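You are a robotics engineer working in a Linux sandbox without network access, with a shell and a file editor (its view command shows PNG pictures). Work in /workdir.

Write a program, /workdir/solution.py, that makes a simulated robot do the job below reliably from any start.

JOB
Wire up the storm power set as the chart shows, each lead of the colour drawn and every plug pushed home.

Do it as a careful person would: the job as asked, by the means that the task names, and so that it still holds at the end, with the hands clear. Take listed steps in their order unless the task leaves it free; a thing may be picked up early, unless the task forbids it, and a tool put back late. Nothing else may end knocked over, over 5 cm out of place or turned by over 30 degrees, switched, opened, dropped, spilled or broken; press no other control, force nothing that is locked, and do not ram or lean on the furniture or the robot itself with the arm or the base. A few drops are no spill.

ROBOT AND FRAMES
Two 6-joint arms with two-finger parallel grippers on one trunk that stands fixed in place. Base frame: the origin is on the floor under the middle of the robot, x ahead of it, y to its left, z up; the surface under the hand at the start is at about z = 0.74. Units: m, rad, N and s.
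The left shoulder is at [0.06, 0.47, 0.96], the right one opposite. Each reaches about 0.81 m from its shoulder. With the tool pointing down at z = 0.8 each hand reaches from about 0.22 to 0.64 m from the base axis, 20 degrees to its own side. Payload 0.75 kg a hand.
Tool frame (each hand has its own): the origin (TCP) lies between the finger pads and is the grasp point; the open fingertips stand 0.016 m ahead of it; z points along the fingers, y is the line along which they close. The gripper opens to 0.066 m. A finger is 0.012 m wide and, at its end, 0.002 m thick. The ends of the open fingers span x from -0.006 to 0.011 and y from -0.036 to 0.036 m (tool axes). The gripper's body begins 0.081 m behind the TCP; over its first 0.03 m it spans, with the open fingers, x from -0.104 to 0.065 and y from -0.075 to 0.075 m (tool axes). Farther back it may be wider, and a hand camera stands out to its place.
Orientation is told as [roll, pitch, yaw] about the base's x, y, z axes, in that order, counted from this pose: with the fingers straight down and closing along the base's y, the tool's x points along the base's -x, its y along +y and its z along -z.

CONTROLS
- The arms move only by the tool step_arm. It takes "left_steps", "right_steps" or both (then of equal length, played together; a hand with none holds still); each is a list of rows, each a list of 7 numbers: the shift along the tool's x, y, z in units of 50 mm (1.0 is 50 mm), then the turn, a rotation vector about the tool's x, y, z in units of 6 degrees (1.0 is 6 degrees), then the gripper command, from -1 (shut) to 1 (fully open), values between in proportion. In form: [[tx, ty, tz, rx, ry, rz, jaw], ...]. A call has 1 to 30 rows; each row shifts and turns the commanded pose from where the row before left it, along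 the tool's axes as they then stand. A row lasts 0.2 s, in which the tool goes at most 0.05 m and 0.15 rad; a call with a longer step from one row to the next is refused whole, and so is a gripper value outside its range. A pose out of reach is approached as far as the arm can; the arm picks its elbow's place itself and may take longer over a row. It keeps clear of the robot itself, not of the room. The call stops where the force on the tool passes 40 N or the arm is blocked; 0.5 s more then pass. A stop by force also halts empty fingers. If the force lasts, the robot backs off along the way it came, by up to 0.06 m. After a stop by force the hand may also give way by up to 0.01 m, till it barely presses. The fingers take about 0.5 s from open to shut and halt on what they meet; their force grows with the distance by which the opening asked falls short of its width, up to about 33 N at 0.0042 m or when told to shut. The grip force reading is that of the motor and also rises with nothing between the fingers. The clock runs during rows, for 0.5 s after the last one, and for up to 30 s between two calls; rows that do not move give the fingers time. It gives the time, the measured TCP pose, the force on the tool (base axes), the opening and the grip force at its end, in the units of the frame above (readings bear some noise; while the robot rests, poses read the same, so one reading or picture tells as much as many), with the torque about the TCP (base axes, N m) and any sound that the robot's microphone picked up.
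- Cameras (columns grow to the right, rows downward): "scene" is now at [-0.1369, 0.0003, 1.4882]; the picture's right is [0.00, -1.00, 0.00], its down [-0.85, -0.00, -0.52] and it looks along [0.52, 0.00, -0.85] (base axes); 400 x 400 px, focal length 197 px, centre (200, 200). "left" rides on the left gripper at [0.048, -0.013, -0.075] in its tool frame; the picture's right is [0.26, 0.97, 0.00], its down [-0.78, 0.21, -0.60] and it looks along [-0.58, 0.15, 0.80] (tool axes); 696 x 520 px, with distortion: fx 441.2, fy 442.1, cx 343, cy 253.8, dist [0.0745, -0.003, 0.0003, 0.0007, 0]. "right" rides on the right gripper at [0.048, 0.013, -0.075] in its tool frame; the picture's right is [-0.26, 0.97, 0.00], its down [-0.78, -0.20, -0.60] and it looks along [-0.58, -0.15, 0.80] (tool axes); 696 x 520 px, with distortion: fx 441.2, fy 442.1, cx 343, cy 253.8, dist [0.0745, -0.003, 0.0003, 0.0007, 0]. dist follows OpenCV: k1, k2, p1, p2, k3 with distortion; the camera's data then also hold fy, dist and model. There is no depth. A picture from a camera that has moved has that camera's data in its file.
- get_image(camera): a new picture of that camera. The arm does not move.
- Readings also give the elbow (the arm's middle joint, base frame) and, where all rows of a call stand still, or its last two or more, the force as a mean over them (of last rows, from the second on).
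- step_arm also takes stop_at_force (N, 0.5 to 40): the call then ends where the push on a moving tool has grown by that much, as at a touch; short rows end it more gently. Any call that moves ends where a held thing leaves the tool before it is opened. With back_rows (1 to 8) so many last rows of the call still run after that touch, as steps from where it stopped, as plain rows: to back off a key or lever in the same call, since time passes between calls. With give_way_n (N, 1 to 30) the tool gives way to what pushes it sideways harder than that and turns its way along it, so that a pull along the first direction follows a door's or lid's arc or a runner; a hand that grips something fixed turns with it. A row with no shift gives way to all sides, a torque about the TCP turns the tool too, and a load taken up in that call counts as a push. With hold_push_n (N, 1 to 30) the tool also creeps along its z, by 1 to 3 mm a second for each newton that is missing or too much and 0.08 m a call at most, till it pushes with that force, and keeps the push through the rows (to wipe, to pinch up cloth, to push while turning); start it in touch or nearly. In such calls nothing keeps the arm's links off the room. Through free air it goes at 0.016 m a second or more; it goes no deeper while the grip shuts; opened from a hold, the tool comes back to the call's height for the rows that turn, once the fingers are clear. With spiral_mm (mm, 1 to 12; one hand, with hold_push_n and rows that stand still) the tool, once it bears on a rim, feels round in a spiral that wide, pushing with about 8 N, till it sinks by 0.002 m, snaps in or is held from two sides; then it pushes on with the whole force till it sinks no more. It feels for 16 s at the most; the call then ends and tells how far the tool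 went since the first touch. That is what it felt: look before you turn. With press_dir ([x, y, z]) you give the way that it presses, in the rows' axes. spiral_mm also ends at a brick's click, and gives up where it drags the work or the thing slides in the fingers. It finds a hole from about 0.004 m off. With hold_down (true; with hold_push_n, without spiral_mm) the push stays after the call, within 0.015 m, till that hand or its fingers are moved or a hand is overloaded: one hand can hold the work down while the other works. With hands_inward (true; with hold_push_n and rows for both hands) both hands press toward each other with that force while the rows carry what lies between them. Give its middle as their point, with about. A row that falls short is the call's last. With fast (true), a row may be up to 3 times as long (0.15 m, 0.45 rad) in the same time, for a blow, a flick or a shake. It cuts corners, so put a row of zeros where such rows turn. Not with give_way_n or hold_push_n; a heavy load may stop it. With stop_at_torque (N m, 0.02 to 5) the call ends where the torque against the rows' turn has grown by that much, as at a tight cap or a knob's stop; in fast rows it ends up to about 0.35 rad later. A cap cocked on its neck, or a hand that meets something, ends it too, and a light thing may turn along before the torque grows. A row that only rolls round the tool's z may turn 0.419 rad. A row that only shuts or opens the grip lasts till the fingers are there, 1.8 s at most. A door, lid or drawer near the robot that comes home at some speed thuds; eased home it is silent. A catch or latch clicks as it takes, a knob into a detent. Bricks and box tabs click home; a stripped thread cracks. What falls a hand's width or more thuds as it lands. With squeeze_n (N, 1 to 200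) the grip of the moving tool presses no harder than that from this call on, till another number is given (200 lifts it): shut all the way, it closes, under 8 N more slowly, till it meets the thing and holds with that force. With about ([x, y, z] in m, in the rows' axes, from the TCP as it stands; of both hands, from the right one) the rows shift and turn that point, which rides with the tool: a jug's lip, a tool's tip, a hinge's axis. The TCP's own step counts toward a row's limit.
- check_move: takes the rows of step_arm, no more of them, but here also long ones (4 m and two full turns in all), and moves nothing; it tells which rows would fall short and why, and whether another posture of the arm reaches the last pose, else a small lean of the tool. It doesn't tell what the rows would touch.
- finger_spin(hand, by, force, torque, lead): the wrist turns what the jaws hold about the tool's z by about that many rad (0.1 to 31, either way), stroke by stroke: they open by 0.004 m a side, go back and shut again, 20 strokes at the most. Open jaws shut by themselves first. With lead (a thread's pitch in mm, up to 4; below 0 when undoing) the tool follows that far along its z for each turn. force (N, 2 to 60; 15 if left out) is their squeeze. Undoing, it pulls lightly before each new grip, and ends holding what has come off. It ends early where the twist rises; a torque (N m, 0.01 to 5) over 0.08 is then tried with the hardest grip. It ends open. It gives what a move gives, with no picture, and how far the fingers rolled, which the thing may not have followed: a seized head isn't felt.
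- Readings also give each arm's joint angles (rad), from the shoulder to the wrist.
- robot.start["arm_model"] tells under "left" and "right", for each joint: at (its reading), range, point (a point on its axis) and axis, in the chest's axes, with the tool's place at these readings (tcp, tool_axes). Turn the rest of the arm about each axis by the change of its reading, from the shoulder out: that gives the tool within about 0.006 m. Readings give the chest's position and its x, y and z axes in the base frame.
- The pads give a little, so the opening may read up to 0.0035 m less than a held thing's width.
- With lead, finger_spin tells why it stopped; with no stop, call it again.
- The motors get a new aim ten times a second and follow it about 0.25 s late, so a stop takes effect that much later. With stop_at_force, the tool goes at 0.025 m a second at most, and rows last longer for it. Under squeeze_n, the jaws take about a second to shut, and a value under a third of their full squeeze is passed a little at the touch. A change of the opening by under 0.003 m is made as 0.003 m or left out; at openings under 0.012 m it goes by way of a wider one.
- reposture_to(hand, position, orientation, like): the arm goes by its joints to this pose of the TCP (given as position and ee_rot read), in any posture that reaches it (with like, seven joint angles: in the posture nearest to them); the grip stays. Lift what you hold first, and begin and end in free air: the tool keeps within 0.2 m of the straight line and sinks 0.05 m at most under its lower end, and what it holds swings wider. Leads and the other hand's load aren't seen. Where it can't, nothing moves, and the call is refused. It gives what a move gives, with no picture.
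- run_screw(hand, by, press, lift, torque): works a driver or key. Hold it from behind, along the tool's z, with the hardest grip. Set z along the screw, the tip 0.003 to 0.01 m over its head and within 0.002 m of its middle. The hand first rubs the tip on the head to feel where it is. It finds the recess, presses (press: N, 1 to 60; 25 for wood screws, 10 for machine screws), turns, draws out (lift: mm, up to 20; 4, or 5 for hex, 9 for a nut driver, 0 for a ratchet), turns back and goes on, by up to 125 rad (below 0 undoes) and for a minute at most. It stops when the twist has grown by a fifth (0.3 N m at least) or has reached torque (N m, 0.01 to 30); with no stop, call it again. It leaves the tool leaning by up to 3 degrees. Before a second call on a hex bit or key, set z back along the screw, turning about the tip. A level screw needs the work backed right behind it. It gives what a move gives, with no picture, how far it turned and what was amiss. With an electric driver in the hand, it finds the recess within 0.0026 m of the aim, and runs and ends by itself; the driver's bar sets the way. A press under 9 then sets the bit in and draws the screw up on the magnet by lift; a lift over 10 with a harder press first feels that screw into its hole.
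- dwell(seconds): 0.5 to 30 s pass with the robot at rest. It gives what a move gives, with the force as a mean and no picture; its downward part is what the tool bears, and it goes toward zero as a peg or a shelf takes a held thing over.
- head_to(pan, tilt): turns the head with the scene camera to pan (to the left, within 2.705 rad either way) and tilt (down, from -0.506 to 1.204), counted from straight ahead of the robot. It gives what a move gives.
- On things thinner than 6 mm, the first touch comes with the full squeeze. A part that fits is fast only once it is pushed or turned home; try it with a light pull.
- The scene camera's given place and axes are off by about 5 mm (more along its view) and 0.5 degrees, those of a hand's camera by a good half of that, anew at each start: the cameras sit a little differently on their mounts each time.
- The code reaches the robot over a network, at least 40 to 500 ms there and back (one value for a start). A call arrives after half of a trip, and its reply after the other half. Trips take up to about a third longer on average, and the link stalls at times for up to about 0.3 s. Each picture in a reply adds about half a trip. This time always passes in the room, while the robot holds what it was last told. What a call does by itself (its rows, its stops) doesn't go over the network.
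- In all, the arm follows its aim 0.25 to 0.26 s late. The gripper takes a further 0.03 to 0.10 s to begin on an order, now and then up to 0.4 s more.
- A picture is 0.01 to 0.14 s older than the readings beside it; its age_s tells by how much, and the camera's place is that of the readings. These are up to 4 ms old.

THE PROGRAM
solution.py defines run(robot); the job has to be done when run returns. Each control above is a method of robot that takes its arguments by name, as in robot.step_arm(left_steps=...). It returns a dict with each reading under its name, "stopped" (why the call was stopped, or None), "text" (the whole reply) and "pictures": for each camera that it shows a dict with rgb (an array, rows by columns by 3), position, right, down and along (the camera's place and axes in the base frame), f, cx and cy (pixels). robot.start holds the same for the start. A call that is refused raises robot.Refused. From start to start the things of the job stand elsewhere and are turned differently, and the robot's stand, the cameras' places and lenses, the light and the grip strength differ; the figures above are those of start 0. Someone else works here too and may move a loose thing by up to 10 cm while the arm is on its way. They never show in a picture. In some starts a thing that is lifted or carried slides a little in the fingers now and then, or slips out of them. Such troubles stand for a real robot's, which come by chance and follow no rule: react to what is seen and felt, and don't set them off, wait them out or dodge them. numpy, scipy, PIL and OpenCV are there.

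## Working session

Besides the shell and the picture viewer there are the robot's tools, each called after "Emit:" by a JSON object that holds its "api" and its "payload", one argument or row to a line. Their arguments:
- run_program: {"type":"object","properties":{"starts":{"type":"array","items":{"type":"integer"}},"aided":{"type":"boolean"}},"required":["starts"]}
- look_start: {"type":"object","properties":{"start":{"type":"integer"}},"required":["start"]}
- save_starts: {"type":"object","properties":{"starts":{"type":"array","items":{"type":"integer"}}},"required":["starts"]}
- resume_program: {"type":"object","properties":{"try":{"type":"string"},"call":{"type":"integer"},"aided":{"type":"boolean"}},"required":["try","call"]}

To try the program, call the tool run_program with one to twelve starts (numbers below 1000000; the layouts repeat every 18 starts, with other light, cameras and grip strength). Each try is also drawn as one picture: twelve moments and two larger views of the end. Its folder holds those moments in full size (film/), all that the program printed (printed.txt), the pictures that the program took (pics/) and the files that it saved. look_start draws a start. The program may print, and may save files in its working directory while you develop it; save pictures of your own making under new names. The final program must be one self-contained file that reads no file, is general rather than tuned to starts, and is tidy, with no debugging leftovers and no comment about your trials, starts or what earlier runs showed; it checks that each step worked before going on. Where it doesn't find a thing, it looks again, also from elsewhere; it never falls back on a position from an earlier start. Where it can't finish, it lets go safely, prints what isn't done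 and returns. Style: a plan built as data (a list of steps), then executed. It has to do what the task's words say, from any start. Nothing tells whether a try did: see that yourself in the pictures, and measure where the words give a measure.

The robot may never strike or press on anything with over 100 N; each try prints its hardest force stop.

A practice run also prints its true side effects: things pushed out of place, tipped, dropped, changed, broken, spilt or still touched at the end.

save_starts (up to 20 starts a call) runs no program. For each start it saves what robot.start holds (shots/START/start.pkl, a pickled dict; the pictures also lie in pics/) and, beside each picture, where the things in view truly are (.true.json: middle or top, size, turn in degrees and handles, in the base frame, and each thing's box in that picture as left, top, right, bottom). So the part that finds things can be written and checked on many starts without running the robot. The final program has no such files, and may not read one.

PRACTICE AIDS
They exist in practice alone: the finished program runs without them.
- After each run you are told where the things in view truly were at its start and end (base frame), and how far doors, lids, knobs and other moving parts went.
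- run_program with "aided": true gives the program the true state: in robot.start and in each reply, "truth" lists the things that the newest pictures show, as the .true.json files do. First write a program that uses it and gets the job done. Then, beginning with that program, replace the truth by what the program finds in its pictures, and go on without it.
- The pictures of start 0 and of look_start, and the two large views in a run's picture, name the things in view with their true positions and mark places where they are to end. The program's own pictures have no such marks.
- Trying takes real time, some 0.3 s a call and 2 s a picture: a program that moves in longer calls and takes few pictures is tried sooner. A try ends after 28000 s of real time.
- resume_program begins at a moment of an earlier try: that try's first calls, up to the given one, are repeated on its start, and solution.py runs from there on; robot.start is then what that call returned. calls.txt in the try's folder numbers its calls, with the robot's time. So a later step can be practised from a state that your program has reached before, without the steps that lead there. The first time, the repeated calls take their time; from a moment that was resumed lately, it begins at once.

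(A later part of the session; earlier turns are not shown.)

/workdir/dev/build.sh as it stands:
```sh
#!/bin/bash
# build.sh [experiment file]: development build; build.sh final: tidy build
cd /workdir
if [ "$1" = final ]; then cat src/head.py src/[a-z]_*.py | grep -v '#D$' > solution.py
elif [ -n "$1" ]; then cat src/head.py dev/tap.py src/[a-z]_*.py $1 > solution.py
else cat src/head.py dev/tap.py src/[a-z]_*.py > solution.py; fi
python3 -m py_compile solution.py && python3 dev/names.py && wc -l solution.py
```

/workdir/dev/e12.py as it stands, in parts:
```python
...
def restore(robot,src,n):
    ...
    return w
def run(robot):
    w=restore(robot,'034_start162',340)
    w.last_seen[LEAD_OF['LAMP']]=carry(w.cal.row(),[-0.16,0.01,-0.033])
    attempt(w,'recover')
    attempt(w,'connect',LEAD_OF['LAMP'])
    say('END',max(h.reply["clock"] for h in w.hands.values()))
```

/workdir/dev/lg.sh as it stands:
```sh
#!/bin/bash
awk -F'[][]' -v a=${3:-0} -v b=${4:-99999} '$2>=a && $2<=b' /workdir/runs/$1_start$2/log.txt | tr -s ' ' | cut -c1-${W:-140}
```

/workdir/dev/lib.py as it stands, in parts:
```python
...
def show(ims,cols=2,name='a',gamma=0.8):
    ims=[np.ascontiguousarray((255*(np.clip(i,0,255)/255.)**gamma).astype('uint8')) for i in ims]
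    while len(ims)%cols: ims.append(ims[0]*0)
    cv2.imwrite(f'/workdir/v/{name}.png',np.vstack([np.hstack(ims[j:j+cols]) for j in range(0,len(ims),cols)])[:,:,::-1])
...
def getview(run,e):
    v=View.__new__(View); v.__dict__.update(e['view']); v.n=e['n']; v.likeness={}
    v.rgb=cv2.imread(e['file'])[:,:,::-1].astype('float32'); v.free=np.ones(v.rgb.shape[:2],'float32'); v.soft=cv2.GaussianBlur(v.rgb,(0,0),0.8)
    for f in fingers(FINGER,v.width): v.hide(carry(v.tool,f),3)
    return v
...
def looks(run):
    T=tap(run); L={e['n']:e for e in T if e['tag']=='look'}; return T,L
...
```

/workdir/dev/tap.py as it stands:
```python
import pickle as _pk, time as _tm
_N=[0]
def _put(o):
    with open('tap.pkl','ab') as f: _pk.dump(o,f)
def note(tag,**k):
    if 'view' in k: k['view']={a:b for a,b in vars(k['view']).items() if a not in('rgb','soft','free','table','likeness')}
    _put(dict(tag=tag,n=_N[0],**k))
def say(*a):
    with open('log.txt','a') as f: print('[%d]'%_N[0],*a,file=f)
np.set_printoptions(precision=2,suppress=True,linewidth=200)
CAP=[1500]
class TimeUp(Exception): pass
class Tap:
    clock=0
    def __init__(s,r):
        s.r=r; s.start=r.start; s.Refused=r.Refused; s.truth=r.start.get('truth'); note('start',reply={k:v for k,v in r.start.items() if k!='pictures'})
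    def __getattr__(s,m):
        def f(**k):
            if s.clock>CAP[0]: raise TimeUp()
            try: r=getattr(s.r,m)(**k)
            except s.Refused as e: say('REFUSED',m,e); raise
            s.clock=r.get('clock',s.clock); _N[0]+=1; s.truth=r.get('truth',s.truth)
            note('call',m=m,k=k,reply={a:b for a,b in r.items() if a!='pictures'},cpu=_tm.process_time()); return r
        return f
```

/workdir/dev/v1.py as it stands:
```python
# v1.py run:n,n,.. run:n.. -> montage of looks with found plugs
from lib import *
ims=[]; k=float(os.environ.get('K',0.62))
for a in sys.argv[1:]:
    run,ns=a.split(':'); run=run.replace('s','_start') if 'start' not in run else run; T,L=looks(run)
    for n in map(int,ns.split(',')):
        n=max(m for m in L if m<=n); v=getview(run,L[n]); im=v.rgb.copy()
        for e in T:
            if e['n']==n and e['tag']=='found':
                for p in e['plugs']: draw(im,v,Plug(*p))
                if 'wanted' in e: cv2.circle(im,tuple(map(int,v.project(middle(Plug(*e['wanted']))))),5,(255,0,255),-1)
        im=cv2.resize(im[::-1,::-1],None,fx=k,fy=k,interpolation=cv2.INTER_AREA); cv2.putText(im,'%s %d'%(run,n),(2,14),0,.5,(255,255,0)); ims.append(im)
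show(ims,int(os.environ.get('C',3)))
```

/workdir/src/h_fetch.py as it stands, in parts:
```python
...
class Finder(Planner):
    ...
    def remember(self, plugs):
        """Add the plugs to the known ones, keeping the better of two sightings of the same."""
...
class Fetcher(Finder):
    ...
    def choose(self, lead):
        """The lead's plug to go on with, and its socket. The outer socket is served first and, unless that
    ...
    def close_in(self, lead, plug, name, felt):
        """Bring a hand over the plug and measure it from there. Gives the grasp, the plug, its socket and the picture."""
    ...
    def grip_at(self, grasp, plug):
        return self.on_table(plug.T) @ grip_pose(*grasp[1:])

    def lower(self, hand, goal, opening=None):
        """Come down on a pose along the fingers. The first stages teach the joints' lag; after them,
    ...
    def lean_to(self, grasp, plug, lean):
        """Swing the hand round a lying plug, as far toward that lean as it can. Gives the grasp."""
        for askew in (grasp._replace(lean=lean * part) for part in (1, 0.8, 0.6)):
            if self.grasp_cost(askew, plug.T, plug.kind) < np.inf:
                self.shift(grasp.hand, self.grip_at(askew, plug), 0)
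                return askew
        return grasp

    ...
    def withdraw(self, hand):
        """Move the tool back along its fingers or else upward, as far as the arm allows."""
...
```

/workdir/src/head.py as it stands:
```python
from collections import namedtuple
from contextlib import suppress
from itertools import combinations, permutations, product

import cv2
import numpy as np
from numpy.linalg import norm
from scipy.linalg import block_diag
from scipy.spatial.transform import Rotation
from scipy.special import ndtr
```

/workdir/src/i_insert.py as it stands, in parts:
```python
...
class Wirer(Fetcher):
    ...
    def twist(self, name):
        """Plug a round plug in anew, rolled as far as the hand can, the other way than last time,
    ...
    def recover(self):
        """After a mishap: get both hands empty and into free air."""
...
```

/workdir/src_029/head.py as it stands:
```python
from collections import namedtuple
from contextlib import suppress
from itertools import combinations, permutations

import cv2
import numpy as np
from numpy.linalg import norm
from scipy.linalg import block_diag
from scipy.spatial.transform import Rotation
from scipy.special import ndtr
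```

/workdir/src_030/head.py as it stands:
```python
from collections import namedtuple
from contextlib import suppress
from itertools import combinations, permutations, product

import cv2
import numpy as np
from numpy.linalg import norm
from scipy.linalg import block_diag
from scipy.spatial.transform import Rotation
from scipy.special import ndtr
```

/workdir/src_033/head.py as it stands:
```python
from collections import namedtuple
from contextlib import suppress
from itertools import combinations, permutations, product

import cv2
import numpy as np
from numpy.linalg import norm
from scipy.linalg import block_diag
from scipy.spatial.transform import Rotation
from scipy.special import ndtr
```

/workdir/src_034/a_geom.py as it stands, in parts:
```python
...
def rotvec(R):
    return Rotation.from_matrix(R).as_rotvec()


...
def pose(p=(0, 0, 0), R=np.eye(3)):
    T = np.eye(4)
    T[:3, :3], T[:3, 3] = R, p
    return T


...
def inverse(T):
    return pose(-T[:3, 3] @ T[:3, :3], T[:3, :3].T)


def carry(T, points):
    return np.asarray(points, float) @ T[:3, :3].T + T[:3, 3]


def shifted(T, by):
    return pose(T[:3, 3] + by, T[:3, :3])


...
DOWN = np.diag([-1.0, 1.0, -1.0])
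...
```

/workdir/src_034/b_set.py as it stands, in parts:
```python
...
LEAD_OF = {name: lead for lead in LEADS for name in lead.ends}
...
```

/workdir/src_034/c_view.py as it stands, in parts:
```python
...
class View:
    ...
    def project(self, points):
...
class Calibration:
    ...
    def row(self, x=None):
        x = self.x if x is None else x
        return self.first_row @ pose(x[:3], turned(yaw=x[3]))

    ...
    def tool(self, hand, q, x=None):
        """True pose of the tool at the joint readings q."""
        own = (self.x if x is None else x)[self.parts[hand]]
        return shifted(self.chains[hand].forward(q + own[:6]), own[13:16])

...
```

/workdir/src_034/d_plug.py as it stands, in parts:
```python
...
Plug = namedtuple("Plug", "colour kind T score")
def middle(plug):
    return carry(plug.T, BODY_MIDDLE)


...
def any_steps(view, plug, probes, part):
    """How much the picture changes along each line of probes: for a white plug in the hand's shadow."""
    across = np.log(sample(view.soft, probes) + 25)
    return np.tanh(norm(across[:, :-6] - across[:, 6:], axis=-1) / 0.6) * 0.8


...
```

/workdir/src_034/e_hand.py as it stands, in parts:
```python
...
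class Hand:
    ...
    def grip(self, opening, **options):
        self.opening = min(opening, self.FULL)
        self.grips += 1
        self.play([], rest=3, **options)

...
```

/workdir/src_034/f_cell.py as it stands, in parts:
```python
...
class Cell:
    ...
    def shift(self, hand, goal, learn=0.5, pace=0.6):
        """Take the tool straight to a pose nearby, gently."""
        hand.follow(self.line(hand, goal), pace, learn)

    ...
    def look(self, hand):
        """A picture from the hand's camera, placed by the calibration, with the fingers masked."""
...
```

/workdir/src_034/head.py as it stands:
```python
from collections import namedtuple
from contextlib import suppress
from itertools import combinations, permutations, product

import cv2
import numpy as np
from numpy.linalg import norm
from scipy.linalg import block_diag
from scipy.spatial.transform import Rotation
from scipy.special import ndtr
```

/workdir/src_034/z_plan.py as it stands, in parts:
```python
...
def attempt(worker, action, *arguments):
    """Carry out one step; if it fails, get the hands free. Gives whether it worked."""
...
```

```bash
cd /workdir; W=150 dev/lg.sh 035 162 | grep -v -E ' at |lower|landings|room|down \['
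```

```text
[0] ##### recover () 722.0
[3] ##### connect (Lead(colour='white', ends=('LAMP', 'lamp'), side=0),) 728.5
[5] search ('LAMP', 'lamp') 0 0 ['0.88']
[5] choose [('0.88 0.2', 'usb', array([-163., 15.]), 'LAMP')]
[5] ===== LAMP
[7] near left [0.43 0. 0. ] barrel 0.79 moved 2 turn 0.01 [-163.37 14.07 -32.36] -82.0
[7] crowded False 0 0.0 0.0
[13] gentle 12.3 11.1 0
[14] square up 11.9
[19] gentle 16.7 8.1 0.45
[20] lifted 12.3
[21] square up 11.9
[26] gentle 16.5 9.6 -0.45
[27] square up 11.9
[32] gentle 17.6 8.3 0.7
[33] lifted 13.2
[34] square up 11.9
[39] gentle 16.5 7.6 -0.5599999999999999
[40] square up 11.9
[44] gentle 12.5 8.7 0
[45] width 11.9 ['barrel'] 29.6
[53] ===== twist lamp 0.8
[60] width 12.1
[61] HEARD pop
[64] held 0.83 [-3.56 -0.52 -0.32] [ 1.61 -5.28 -0.09] w 11.9
[64] socket 0.98 [ 3.07 1.7 -0.65] [0.47 0.18 0.07]
[66] held 0.84 [-0.6 -0.35 -0.04] [ 1.34 0.43 -0.14] w 11.9
[66] socket 0.98 [-1.97 -0.43 0.09] [0.36 0.18 0.09]
[68] enter [-4.65 -1.13 -0.03] [0. 0.]
[69] push 2 [ 1.12 0.96 -0.29] [-0.1 -0.21 0.26] [-7.7 5.8 2.39] False
[70] push 2 [ 2.01 -0.94 0.36] [-0.3 -0.23 0.12] [-10.66 7.43 3.32] False
[71] push 5 [ 3.34 -0.71 0.48] [-0.13 -0.19 -0.11] [-11.69 4.87 2.75] False
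[72] push 5 [ 4.96 -0.69 0.52] [-0.17 -0.09 0.13] [-16.92 8.47 4.37] False
[73] push 10 [ 5.22 -0.09 0.11] [-0.13 -0.01 0.05] [-17.24 7.03 3.06] False
[74] push 15 [ 6.05 -0.05 -0. ] [ 0.04 0.07 -0.13] [-21.47 6.63 2.31] False
[75] push 19 [ 9.93 0.05 -0.03] [-0.23 -0.22 -0.24] [-18.6 4.38 -0.39] True
[78] in lamp
[78] ===== LAMP
[80] near left [0.43 0. 0. ] barrel 0.79 moved 6 turn 0.15 [-151.78 45.05 -31.48] -73.0
[80] crowded False 0 0.0 0.0
[86] gentle 12.3 9.3 0
[87] square up 11.9
[92] gentle 16.9 8.7 0.45
[93] lifted 12.5
[94] square up 11.9
[99] gentle 16.9 8.6 -0.45
[100] lifted 12.3
[101] square up 11.9
[106] gentle 17.2 8.5 0.7
[107] lifted 12.5
[108] square up 12.1
[113] gentle 17.4 8.3 -0.5599999999999999
[114] lifted 13.4
[115] square up 12.1
[119] gentle 12.3 9.6 0
[120] width 11.9 ['barrel'] 30.2
[128] ===== twist lamp -0.9
[135] width 11.9
[136] HEARD pop
[140] held 0.78 [ 0.83 0.75 -0.41] [0.18 6.24 2.14] w 11.9
[140] socket 0.99 [-0.02 0.44 1.26] [1.36 0.35 0.63]
[142] held 0.77 [-0.15 -1.48 4.12] [ 0.17 -7.77 -0.31] w 11.9
[142] socket 0.98 [ 3.2 -0.74 -1.33] [0.49 0.1 0.18]
[144] enter [-4.39 0. -0.65] [0. 0.]
[145] push 2 [ 0.48 -0.22 0.5 ] [ 0.22 -0.08 -0.05] [-8.09 2.4 3.89] False
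[146] push 2 [ 1.43 -0.14 0.4 ] [ 0.23 -0.02 -0.08] [-9.9 2.81 4.99] False
[147] push 5 [ 2.7 -0.34 0.51] [0.01 0.12 0.01] [-13.73 3.41 6.41] False
[148] push 5 [ 3.34 -0.22 0.61] [ 0.02 0.23 -0.05] [-14.21 3.07 6.11] False
[149] push 8 [ 4.96 -0.43 0.45] [ 0.15 0.46 -0.4 ] [-20.4 5.67 7.91] False
[150] push 10 [ 7.58 -0.11 0.34] [-0.25 -0.06 -0.1 ] [-10.71 0.14 1.83] True
[153] in lamp
[153] ===== LAMP
[155] near left [0.43 0. 0. ] barrel 0.81 moved 6 turn 0.03 [-152.43 74.42 -32.66] -75.0
[155] crowded False 0 0.0 0.0
[161] gentle 12.3 9.9 0
[162] square up 11.9
[167] gentle 16.7 8.1 0.45
[168] lifted 12.3
[169] square up 11.9
[172] FAILED Traceback (most recent call last):
 if s.clock>CAP[0]: raise TimeUp()
[172] END 1122.7
```

```bash
cd /workdir/dev; rm -f ../v/a.png; python3 - <<'E'
from lib import *
ims=[]
for run,ns in (('034_start162',(342,359,361,378,395,397,414,431,467,469,522,524)),('035_start162',(7,80,155))):
    T,L=looks(run)
    for n in ns:
        v=getview(run,L[n]); f=[e for e in T if e['tag']=='found' and e['n']==n][0]
        p=Plug(*f['plugs'][0]); u=v.project(middle(p)); r=0.035*441/norm(middle(p)-v.T[:3,3]); size=280; k=size/(2*r); o=u-r
        im=cv2.warpAffine(v.rgb,np.array([[k,0,(.5-o[0])*k-.5],[0,k,(.5-o[1])*k-.5]]),(size,size),flags=cv2.INTER_CUBIC)[::-1,::-1].copy()
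        tr=[t for e in T if e['tag']=='call' and e['n']==n for t in e['reply'].get('truth',[]) if t['name']=='white plug' and t['centre'][2]<0.76]
        cv2.putText(im,'%d %s'%(n,tr and (tr[0]['foot_top_z'],tr[0]['tilt'])),(1,12),0,.45,(255,255,0)); ims.append(im); print(n,tr)
show(ims,5,gamma=1.5)
E
```

```text
342 [{'name': 'white plug', 'centre': [0.381, 0.015, 0.748], 'size': [0.016, 0.013, 0.047], 'yaw': -149.0, 'tilt': 90, 'foot_top_z': [0.74, 0.756]}]
359 [{'name': 'white plug', 'centre': [0.395, 0.05, 0.749], 'size': [0.016, 0.013, 0.047], 'yaw': 46.0, 'tilt': 90, 'foot_top_z': [0.74, 0.758]}]
361 [{'name': 'white plug', 'centre': [0.395, 0.05, 0.749], 'size': [0.016, 0.013, 0.047], 'yaw': 46.0, 'tilt': 90, 'foot_top_z': [0.74, 0.758]}]
378 [{'name': 'white plug', 'centre': [0.386, 0.046, 0.748], 'size': [0.016, 0.013, 0.047], 'yaw': 61.0, 'tilt': 90, 'foot_top_z': [0.74, 0.756]}]
395 [{'name': 'white plug', 'centre': [0.391, 0.041, 0.75], 'size': [0.016, 0.013, 0.047], 'yaw': 64.0, 'tilt': 90, 'foot_top_z': [0.74, 0.76]}]
397 [{'name': 'white plug', 'centre': [0.391, 0.041, 0.75], 'size': [0.016, 0.013, 0.047], 'yaw': 64.0, 'tilt': 90, 'foot_top_z': [0.74, 0.76]}]
414 [{'name': 'white plug', 'centre': [0.345, 0.036, 0.748], 'size': [0.016, 0.013, 0.047], 'yaw': 81.0, 'tilt': 90, 'foot_top_z': [0.74, 0.756]}]
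431 [{'name': 'white plug', 'centre': [0.348, 0.084, 0.748], 'size': [0.016, 0.013, 0.047], 'yaw': 82.0, 'tilt': 90, 'foot_top_z': [0.74, 0.756]}]
467 [{'name': 'white plug', 'centre': [0.353, 0.129, 0.748], 'size': [0.016, 0.013, 0.047], 'yaw': -124.0, 'tilt': 90, 'foot_top_z': [0.74, 0.756]}]
469 [{'name': 'white plug', 'centre': [0.353, 0.129, 0.748], 'size': [0.016, 0.013, 0.047], 'yaw': -124.0, 'tilt': 90, 'foot_top_z': [0.74, 0.756]}]
522 [{'name': 'white plug', 'centre': [0.362, 0.113, 0.748], 'size': [0.016, 0.013, 0.047], 'yaw': -118.0, 'tilt': 90, 'foot_top_z': [0.74, 0.756]}]
524 [{'name': 'white plug', 'centre': [0.362, 0.113, 0.748], 'size': [0.016, 0.013, 0.047], 'yaw': -118.0, 'tilt': 90, 'foot_top_z': [0.74, 0.756]}]
7 [{'name': 'white plug', 'centre': [0.381, 0.015, 0.748], 'size': [0.016, 0.013, 0.047], 'yaw': -149.0, 'tilt': 90, 'foot_top_z': [0.74, 0.756]}]
80 [{'name': 'white plug', 'centre': [0.393, 0.046, 0.749], 'size': [0.016, 0.013, 0.047], 'yaw': -164.0, 'tilt': 90, 'foot_top_z': [0.74, 0.757]}]
155 [{'name': 'white plug', 'centre': [0.392, 0.075, 0.748], 'size': [0.016, 0.013, 0.047], 'yaw': -125.0, 'tilt': 90, 'foot_top_z': [0.74, 0.756]}]
```

View /workdir/v/a.png

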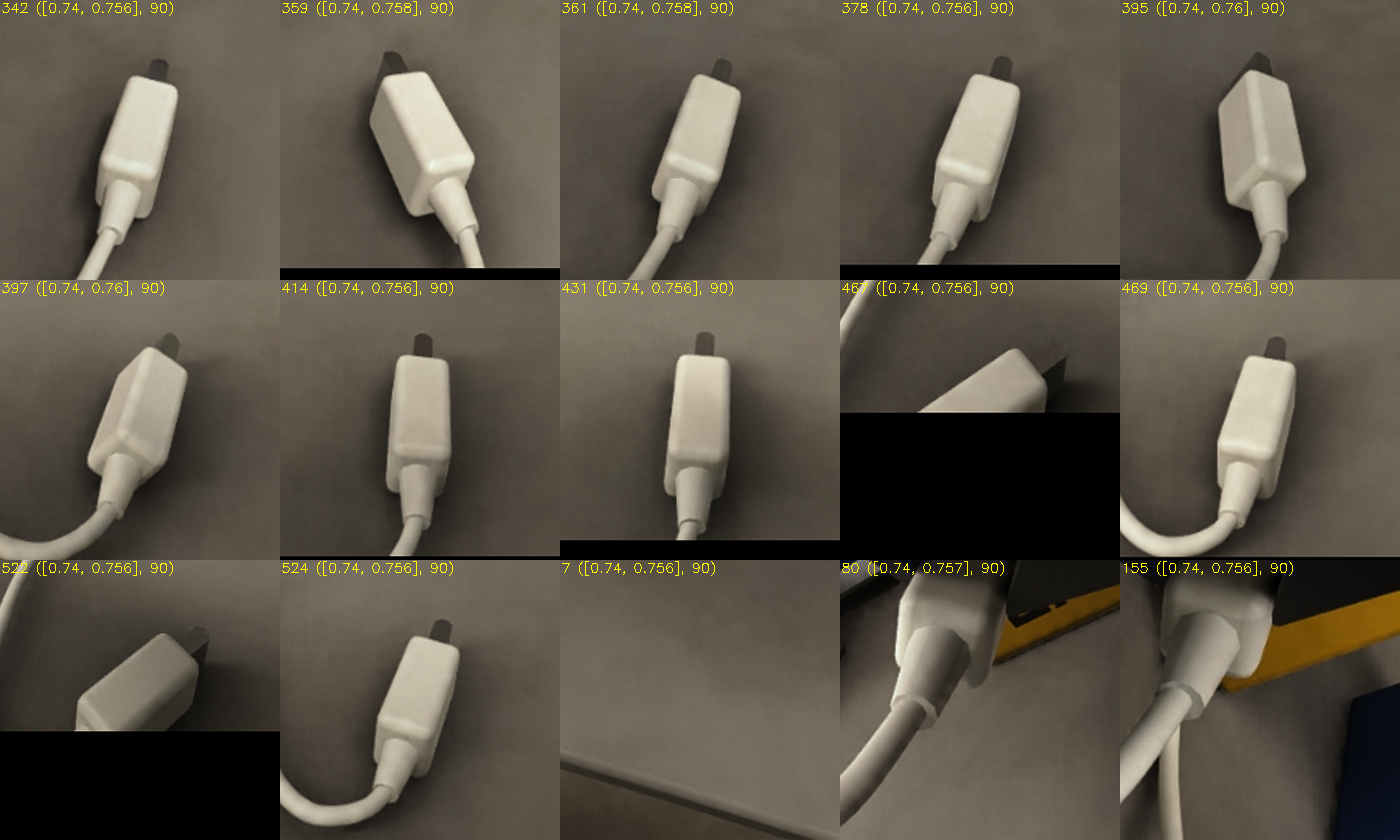

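```bash
cd /workdir; for r in 028 029 030 033; do python3 dev/sm.py $r | grep -E "^==|LAMP@|FAN@|END" | tr '\n' ' ' | sed 's/== /\n/g' | tr -s ' ' | awk '{printf "L%d %s\n", $1%18, $0}' | cut -c1-260; done
```

```text
L0 
L0 0 
L1 1 
L10 10 
L12 12 
L3 3 
L6 6 
L0 
L0 108 LAMP@364 lay miss216 miss234 miss252 miss270 miss288 miss305 miss322 miss340 NOGO341 lay gone352 miss380 miss390 miss399 miss408 miss425 miss434 miss443 [lamp] s3 [LAMP] FAN@1013 gone549 gone551 s1 nogrip564 lay END ['FAN', 'BAT-', 'fan', 'battery -'] 1
L1 109 LAMP@393 miss196 miss205 miss214 [LAMP] POP243 miss260 miss276 [lamp] FAN@823 [fan] gone454 s1 [FAN] LAMP@1092 s END ['LAMP'] 1108.7 
L2 110 LAMP@325 miss176 [LAMP] [lamp] FAN@638 [fan] [FAN] END [] 778.5 
L3 111 LAMP@383 [LAMP] lay [lamp] FAN@696 miss337 [fan] gone352 s1 [FAN] END [] 1008.3 
L4 112 LAMP@324 [LAMP] lay miss230 miss240 [lamp] FAN@571 [fan] [FAN] END [] 1103.3 
L5 113 FAN@307 [fan] gone182 s1 [FAN] LAMP@411 [LAMP] [lamp] END [] 710.4 
L6 114 LAMP@363 [LAMP] miss235 slip237 s1 [lamp] FAN@737 [fan] [FAN] END [] 863.1 
L7 115 LAMP@371 miss183 [LAMP] miss226 [lamp] FAN@648 [fan] [FAN] END [] 896.8 
L8 116 LAMP@237 [LAMP] [lamp] FAN@430 nogrip219 [fan] gone251 s3 miss280 [FAN] END ['BAT-'] 1101.2 
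L9 117 LAMP@370 miss228 miss245 miss262 miss279 miss288 miss296 miss304 miss312 NOGO313 lay lay miss367 [lamp] gone386 s2 lay nogrip420 s1 nogrip434 s1 nogrip448 s6 nogrip474 s6 [LAMP] END ['FAN', 'fan'] 1101.5 
L10 118 FAN@401 [fan] [FAN] LAMP@493 nogrip300 lay lay [lamp] [LAMP] END [] 1010.7 
L11 119 LAMP@336 [LAMP] [lamp] FAN@687 [fan] [FAN] END [] 894.4 
L0 
L12 120 LAMP@319 [LAMP] lay nogrip224 [lamp] FAN@740 [fan] gone418 s1 [FAN] END [] 891.7 
L13 121 LAMP@374 [LAMP] nogrip227 s1 [lamp] FAN@615 [fan] [FAN] END [] 916.2 
L14 122 LAMP@291 [LAMP] lay lay [lamp] FAN@553 [fan] [FAN] END [] 845.6 
L15 123 LAMP@278 [LAMP] lay [lamp] FAN@636 [fan] [FAN] END [] 759.5 
L16 124 FAILED the left camera doesn't find the sockets12 LAMP@466 [LAMP] lay nogrip300 miss334 miss344 NOGO345 lay [lamp] FAN@886 [fan] [FAN] END [] 1112.9 
L17 125 LAMP@398 [LAMP] [lamp] FAN@729 [fan] gone399 s1 [FAN] END [] 888.8 
L0 126 LAMP@323 lay [LAMP] [lamp] FAN@561 UNSOUND341 lay lay miss407 miss420 [fan] gone440 s2 nogrip459 s6 REACH478 s6 REACH494 s14 REACH533 s6 REACH549 s6 REACH565 REACH565 FAN@1214 s15 REACH687 s12 gone723 s12 s END ['FAN'] 1506.1 
L1 127 LAMP@334 STOP189 [lamp] s1 lay miss274 [LAMP] FAN@702 [fan] gone444 s1 [FAN] END [] 845.7 
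L4 130 LAMP@311 [LAMP] lay [lamp] FAN@562 [fan] gone351 s1 [FAN] END [] 911.3 
L8 134 LAMP@200 [LAMP] [lamp] FAN@476 THUD299 STOP299 [fan] gone334 s1 SHIFTED358 lay [FAN] END [] 953.1 
L9 135 LAMP@351 lay [LAMP] lay [lamp] FAN@828 [fan] [FAN] END [] 1065.3 
L11 137 LAMP@378 [LAMP] [lamp] FAN@627 [fan] [FAN] END [] 889.0 
L0 
L0 144 LAMP@338 lay [LAMP] UNSOUND238 lay nogrip260 [lamp] FAN@696 UNSOUND395 lay lay [fan] gone459 s11 gone487 s8 HEMMED508 s8 REACH538 s11 gone579 s12 HEMMED611 s6 gone637 gone637 FAN@1445 s7 s END ['FAN'] 1500.7 
L2 146 LAMP@316 [LAMP] [lamp] FAN@627 [fan] [FAN] END [] 767.3 
L3 147 LAMP@314 [LAMP] lay [lamp] FAN@601 [fan] gone364 s1 [FAN] END [] 857.4 
L4 148 LAMP@375 [LAMP] lay SHIFTED249 lay miss281 [lamp] FAN@725 [fan] [FAN] END [] 1155.6 
L5 149 FAN@306 [fan] gone191 s1 [FAN] LAMP@417 [LAMP] HEMMED256 TUG265 POP275 s1 HEMMED281 TUG288 s1 nogrip320 HEMMED322 TUG331 s1 lay restless378 gone380 nogrip398 s1 lay lay lay lay NOGRASP482 NOGRASP482 LAMP@1195 [LAMP] HEMMED670 TUG679 s1 HEMMED694 TUG702 
L6 150 LAMP@324 [LAMP] [lamp] FAN@645 [fan] [FAN] END [] 856.7 
L7 151 LAMP@324 [LAMP] [lamp] FAN@542 [fan] [FAN] END [] 763.4 
L8 152 LAMP@241 [LAMP] [lamp] FAN@437 miss275 [fan] gone294 s1 [FAN] FAN@988 s3 [FAN] END [] 1322.4 
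L10 154 FAN@442 [fan] [FAN] LAMP@549 [lamp] [LAMP] END [] 839.0 
L12 156 LAMP@320 [LAMP] lay SHIFTED231 lay miss277 miss298 NOGO299 lay gone311 s1 gone315 s6 HEMMED331 TUG337 s1 nogrip365 [lamp] FAN@1021 [fan] gone554 s1 [FAN] END [] 1172.9 
L13 157 LAMP@398 [LAMP] lay [lamp] FAN@682 [fan] [FAN] END [] 946.0 
L16 160 LAMP@400 [LAMP] [lamp] FAN@706 [fan] [FAN] END [] 978.9 
```

```bash
cd /workdir/dev; rm -f ../v/a.png; for s in 153 159 158 166 180 216; do grep -E "lay down" ../runs/034_start$s/log.txt | head -1; done; K=0.55 C=4 python3 v1.py 034s153:175,193,196,227 034s159:174,193,196,231 034s158:188,204,207,221 034s166:172,190,193,226 034s180:169,192,195,231
```

```text
[182] lay down [-150.    40.   -33.5] -103.0 (-0.2, 0, 0.0)
[184] lay down [-150.    80.   -33.5] -76.0 (-0.2, 0, 0.0)
[178] lay down [-110.    80.   -33.5] -64.0 (0.0, 0, 0.0)
[177] lay down [-190.    -0.   -33.5] -83.0 (0.2, 0, 0.0)
[182] lay down [-150.   -40.   -33.5] -69.0 (0.2, 0, 0.0)
[181] lay down [-150.   -40.   -33.5] -69.0 (0.2, 0, 0.0)
```

View /workdir/v/a.png

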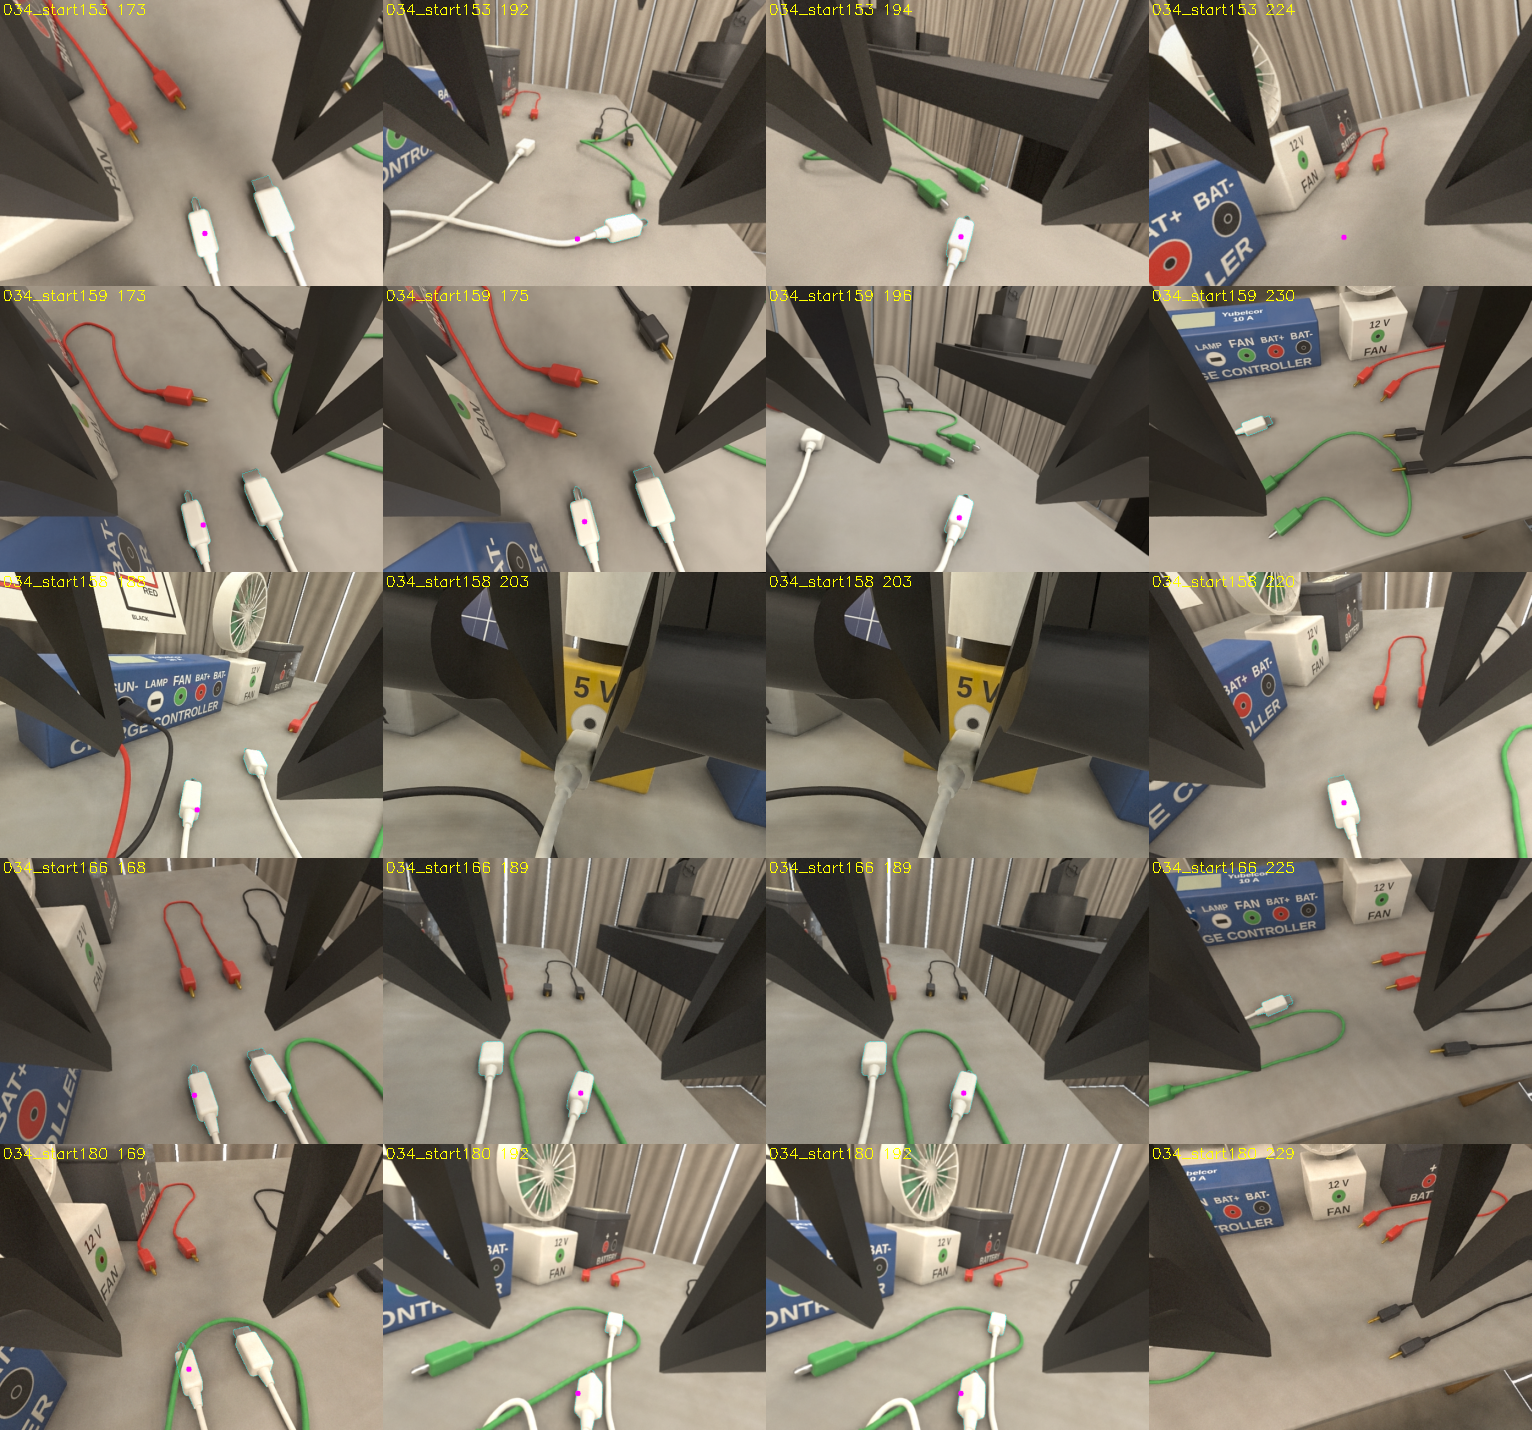

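```bash
cd /workdir; python3 - <<'E'
s=open('dev/e12.py').read()
s=s[:s.index('def run(robot):')]+'''def run(robot):
    w=restore(robot,'034_start162',340); CAP[0]+=150; robot=w.robot
    lead=LEAD_OF['LAMP']; w.lead=lead
    w.last_seen[lead]=carry(w.cal.row(),[-0.16,0.01,-0.033])
    attempt(w,'recover')
    def top():
        t=[t for t in robot.truth if t['name']=='white plug' and t['centre'][2]<0.76]
        say('TRUE',t); return t[0]['foot_top_z'][1] if t else 1
    def roll(along,first,last):
        plug,name=w.choose(lead); grasp,plug,name,view=w.close_in(lead,plug,name,True); hand=grasp.hand
        if top()<0.7545: return True
        say('### roll',along,first,last)
        p=plug._replace(T=plug.T@pose([along,0,0])); g=grasp._replace(lean=first,tilt=0.2 if along else grasp.tilt)
        hand.grip(0.03); w.lower(hand,w.grip_at(g,p)); hand.grip(0.002,squeeze_n=10); hand.grip(0.001,squeeze_n=200 if not along else 20)
        say('width',hand.width)
        w.shift(hand,shifted(w.grip_at(g._replace(lean=(first+last)/2),p),[0,0,0.004]),0)
        g=w.lean_to(g,p,last); say('lean',g.lean, np.degrees(rotvec((inverse(p.T)@w.tool(hand)@DOWN4)[:3,:3])))
        w.look(hand); top()
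        hand.grip(0.03); hand.grip(0.05); w.look(hand); top(); w.withdraw(hand)
        w.remember([plug])
    for step in [(0,0,.75),(0,0,-.75),(-0.02,-.7,.75),(-0.02,.7,-.75),'twist',(0,0,-.75),'twist',(0,0,.75),(0,0,.75)]:
        try:
            if step=='twist':
                if top()>0.7545: w.twist('lamp')
            elif roll(*step): break
        except Trouble as e: say('TROUBLE',e); w.recover()
    attempt(w,'connect',lead)
    say('END',max(h.reply["clock"] for h in w.hands.values()))
DOWN4=pose(R=DOWN)
'''
open('dev/e13.py','w').write(s)
E
dev/build.sh dev/e13.py
```

```text
UNDEFINED t in top
2057 solution.py
```

Emit:
{"api": "resume_program", "payload": {
  "try": "034_start162",
  "call": 340,
  "aided": true
}}

```text
start 162: the program ran to its end; ended at 1273 s after 302 calls; force stops 0; side effects: st lead white a is still touched; picture: runs/036_start162/film.png
truly, at the start (base frame, m): red lead middle [0.294, 0.379, 0.742]; red plug middle [0.364, 0.257, 0.746], turned -160.0 degrees; red plug middle [0.319, 0.241, 0.746], turned -160.0 degrees; green lead middle [0.433, -0.106, 0.746]; green plug middle [0.434, 0.009, 0.746], turned -13.0 degrees; green plug middle [0.481, -0.002, 0.746], turned -13.0 degrees; black lead middle [0.476, 0.289, 0.742]; black plug middle [0.473, 0.145, 0.746], turned 159.0 degrees; black plug middle [0.428, 0.163, 0.746], turned 159.0 degrees; red lead middle [0.52, -0.404, 0.742]; red plug middle [0.479, -0.285, 0.746], turned 30.0 degrees; red plug middle [0.521, -0.26, 0.746], turned 30.0 degrees; white lead middle [0.4, -0.034, 0.742]; white plug middle [0.463, -0.133, 0.746], turned -159.0 degrees; white plug middle [0.418, -0.15, 0.746], turned -160.0 degrees; black lead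 middle [0.352, -0.366, 0.742]
truly, at the end (base frame, m): red lead middle [0.425, 0.256, 0.757]; red plug middle [0.534, 0.405, 0.78], turned -90.0 degrees; green lead middle [0.428, -0.116, 0.763]; black lead middle [0.457, 0.25, 0.761]; black plug middle [0.534, 0.365, 0.78], turned -90.0 degrees; red lead middle [0.52, -0.404, 0.742]; white lead middle [0.469, 0.229, 0.776]; white plug middle [0.523, 0.214, 0.781], turned 95.0 degrees; black lead middle [0.352, -0.366, 0.742]; wiring chart middle [0.835, 0.077, 0.918], turned -88.0 degrees
Step connect failed:
```

```bash
cd /workdir; W=190 dev/lg.sh 036 162 | grep -v -E ' at |lower|landings|room|down \[|push|socket' | sed "s/'name': 'white plug', //; s/'size': .0.016, 0.013, 0.047., //"
```

```text
[0] ##### recover () 722.0
[5] search ('LAMP', 'lamp') 0 0 ['0.86']
[5] choose [('0.86 0.2', 'usb', array([-163., 15.]), 'LAMP')]
[7] near left [0.43 0. 0. ] barrel 0.80 moved 3 turn 0.00 [-163.21 14.57 -32.17] -82.0
[7] TRUE [{'centre': [0.381, 0.015, 0.748], 'yaw': -149.0, 'tilt': 90, 'foot_top_z': [0.74, 0.756]}]
[7] ### roll 0 0 0.75
[14] width 0.0119
[16] lean 0.75 [ 41.54 -21.69 -9.69]
[17] TRUE [{'centre': [0.379, 0.017, 0.751], 'yaw': 4.0, 'tilt': 92, 'foot_top_z': [0.74, 0.762]}]
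[20] TRUE [{'centre': [0.387, 0.018, 0.748], 'yaw': -110.0, 'tilt': 90, 'foot_top_z': [0.74, 0.756]}]
[21] choose [('0.80 0.2', 'barrel', array([-163., 15.]), 'LAMP')]
[23] near left [0.43 0. 0. ] barrel 0.82 moved 6 turn 0.10 [-157.82 17.54 -32.05] -76.0
[23] TRUE [{'centre': [0.387, 0.018, 0.748], 'yaw': -110.0, 'tilt': 90, 'foot_top_z': [0.74, 0.756]}]
[23] ### roll 0 0 -0.75
[30] width 0.0119
[32] lean -0.6000000000000001 [-33.48 -19.41 8.5 ]
[33] TRUE [{'centre': [0.387, 0.022, 0.751], 'yaw': -168.0, 'tilt': 90, 'foot_top_z': [0.741, 0.761]}]
[36] TRUE [{'centre': [0.383, 0.023, 0.748], 'yaw': -143.0, 'tilt': 90, 'foot_top_z': [0.74, 0.756]}]
[37] choose [('0.82 0.2', 'barrel', array([-158., 18.]), 'LAMP')]
[39] near left [0.43 0. 0. ] barrel 0.82 moved 6 turn 0.02 [-161.41 21.95 -32.53] -75.0
[39] TRUE [{'centre': [0.383, 0.023, 0.748], 'yaw': -143.0, 'tilt': 90, 'foot_top_z': [0.74, 0.756]}]
[39] ### roll -0.02 -0.7 0.75
[46] width 0.0062
[48] lean 0.75 [42.09 -9.01 -4.77]
[49] TRUE [{'centre': [0.382, 0.023, 0.748], 'yaw': 14.0, 'tilt': 91, 'foot_top_z': [0.74, 0.756]}]
[52] TRUE [{'centre': [0.385, 0.024, 0.75], 'yaw': 17.0, 'tilt': 90, 'foot_top_z': [0.74, 0.76]}]
[53] choose [('0.82 0.2', 'barrel', array([-161., 22.]), 'LAMP')]
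[55] near left [0.43 0. 0. ] usb 0.76 moved 4 turn 0.05 [-158.5 21.89 -34.7 ] -72.0
[55] TRUE [{'centre': [0.385, 0.024, 0.75], 'yaw': 17.0, 'tilt': 90, 'foot_top_z': [0.74, 0.76]}]
[55] ### roll -0.02 0.7 -0.75
[62] width 0.011
[64] lean -0.6000000000000001 [-41. -15.39 2.91]
[65] TRUE [{'centre': [0.388, 0.025, 0.75], 'yaw': -158.0, 'tilt': 91, 'foot_top_z': [0.74, 0.76]}]
[68] TRUE [{'centre': [0.386, 0.025, 0.749], 'yaw': 20.0, 'tilt': 90, 'foot_top_z': [0.74, 0.757]}]
[69] TRUE [{'centre': [0.386, 0.025, 0.749], 'yaw': 20.0, 'tilt': 90, 'foot_top_z': [0.74, 0.757]}]
[69] ===== twist lamp 0.8
[76] width 12.1
[77] HEARD pop
[80] held 0.81 [-3.02 -0.56 -0.58] [ 1.16 -5.11 0.09] w 11.9
[82] held 0.83 [-0.99 -0.14 0.22] [ 1.23 1.1 -0.19] w 11.9
[84] enter [-3.84 0.07 -0.57] [0. 0.]
[94] in lamp
[94] choose [('0.76 0.2', 'usb', array([-158., 22.]), 'LAMP')]
[96] near left [0.43 0. 0. ] barrel 0.79 moved 7 turn 0.05 [-157.01 28.07 -31.51] -76.0
[96] TRUE [{'centre': [0.388, 0.028, 0.748], 'yaw': 37.0, 'tilt': 90, 'foot_top_z': [0.74, 0.756]}]
[96] ### roll 0 0 -0.75
[103] width 0.0119
[105] lean -0.6000000000000001 [-31.92 -21.3 7.61]
[106] TRUE [{'centre': [0.388, 0.03, 0.751], 'yaw': -167.0, 'tilt': 90, 'foot_top_z': [0.74, 0.761]}]
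[109] TRUE [{'centre': [0.385, 0.03, 0.748], 'yaw': 29.0, 'tilt': 90, 'foot_top_z': [0.74, 0.756]}]
[110] TRUE [{'centre': [0.385, 0.03, 0.748], 'yaw': 29.0, 'tilt': 90, 'foot_top_z': [0.74, 0.756]}]
[110] ===== twist lamp -0.9
[117] width 11.9
[118] HEARD pop
[123] held 0.76 [-0.82 -0.25 3.79] [ 1.3 -1.2 0.3] w 11.9
[125] held 0.76 [ 3.12 1.09 -2.92] [-0.69 3.89 2.44] w 11.9
[127] enter [-4.04 -0.24 -0.22] [0. 0.]
[141] MISSED lamp
[144] held 0.76 [-3.41 -0.25 1.19] [0.79 0.24 3.09] w 11.9
[146] enter [-3.87 -0.19 -0.18] [0. 0.]
[164] MISSED lamp
[165] TROUBLE the plug doesn't go into lamp
[173] choose [('0.80 0.4', 'barrel', array([-110., 200.]), 'lamp'), ('0.79 0.5', 'barrel', array([-157., 28.]), 'lamp')]
[175] TROUBLE the white plug isn't where it was
[175] choose [('0.79 0.5', 'barrel', array([-157., 28.]), 'lamp')]
[177] near left [0.57 0. 0. ] barrel 0.81 moved 10 turn 0.20 [-156.56 37.84 -32.05] -64.0
[177] TRUE [{'centre': [0.388, 0.038, 0.748], 'yaw': -154.0, 'tilt': 90, 'foot_top_z': [0.74, 0.756]}]
[177] ### roll 0 0 0.75
[184] width 0.0119
[186] lean 0.6000000000000001 [ 32.66 -28.88 -10.6 ]
[187] TRUE [{'centre': [0.385, 0.037, 0.752], 'yaw': 24.0, 'tilt': 90, 'foot_top_z': [0.741, 0.762]}]
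[190] TRUE [{'centre': [0.389, 0.039, 0.748], 'yaw': -149.0, 'tilt': 90, 'foot_top_z': [0.74, 0.756]}]
[191] ##### connect (Lead(colour='white', ends=('LAMP', 'lamp'), side=0),) 1097.4
[191] choose [('0.81 0.7', 'barrel', array([-157., 38.]), 'lamp')]
[191] ===== lamp
[193] near left [0.5 0. 0. ] barrel 0.83 moved 2 turn 0.03 [-155.13 38.35 -32.7 ] -62.0
[193] crowded False 0 0.0 0.0
[199] gentle 12.3 9.9 0
[200] width 11.9 ['barrel'] 30.1
[202] held 0.76 [-3.12 -0.45 1.56] [ 0.95 -1.93 0.22] w 11.9
[202] for lamp cost 0.94 roll 0.60
[206] held 0.80 [-1.28 0.19 0.55] [1.11 0.95 0.02] w 11.9
[208] held 0.77 [ 0.11 -0.03 -0.1 ] [1.36 0.37 0.26] w 11.9
[210] enter [-4.1 -0.68 -0.08] [0. 0.]
[214] MISSED lamp
[217] held 0.83 [-0.04 0.14 -0.21] [ 1.43 -0.02 0.43] w 11.9
[219] enter [-4.19 0.37 0.52] [0. 0.]
[223] MISSED lamp
[226] held 0.77 [ 0.16 -0.11 -0.11] [ 1.46 -0.29 0.56] w 11.9
[228] enter [-3.67 -0.49 0.07] [ 0. -0.]
[232] MISSED lamp
[235] held 0.82 [-0.33 0.29 0.07] [1.24 0.16 0.6 ] w 11.9
[237] enter [-4.57 0.67 -0.12] [-0. 0.]
[241] MISSED lamp
[244] held 0.79 [ 0.25 -0.1 -0.17] [ 1.47 -0.05 0.69] w 11.9
[246] enter [-3.89 0.24 -0.22] [0. 0.]
[250] MISSED lamp
[253] held 0.81 [0.09 0.29 0.36] [ 1.17 -0.03 0.6 ] w 11.9
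[255] enter [-4.09 -0.25 0.43] [0. 0.]
[259] MISSED lamp
[260] TROUBLE the plug doesn't go into lamp
[268] choose [('0.80 0.4', 'barrel', array([-110., 200.]), 'lamp')]
[268] ===== lamp
[270] near left [0.57 0. 0. ] barrel 0.94 moved 27 turn 0.72 [-117.22 225.86 -34. ] -40.0
[272] near left [0.27 0. 0. ] barrel 0.90 moved 1 turn 0.00 [-117.35 226.44 -33.6 ] -40.0
[272] crowded True -0.008 69.0 113.0
[280] gentle 12.3 10.7 0
[281] width 11.9 ['barrel'] 30.3
[281] draw back
[284] held 0.80 [ 6.91 -0.76 0.98] [ 2.16 -3.73 -0.3 ] w 11.9
[284] for lamp cost 0.90 roll 0.60
[288] held 0.86 [-0.49 0.39 -0.86] [ 2.21 0.97 -0.52] w 11.9
[290] held 0.84 [0.47 0.24 0.45] [ 1.89 -0.47 -0.61] w 11.9
[292] enter [-3.89 -0.04 0.57] [0. 0.]
[296] MISSED lamp
[299] held 0.83 [-0.22 -0.03 0.95] [ 1.79 -1.91 -0.62] w 11.9
[301] enter [-4.51 -0.85 -0.12] [0. 0.]
[302] FAILED Traceback (most recent call last):
 if s.clock>CAP[0]: raise TimeUp()
[302] END 1272.8
```

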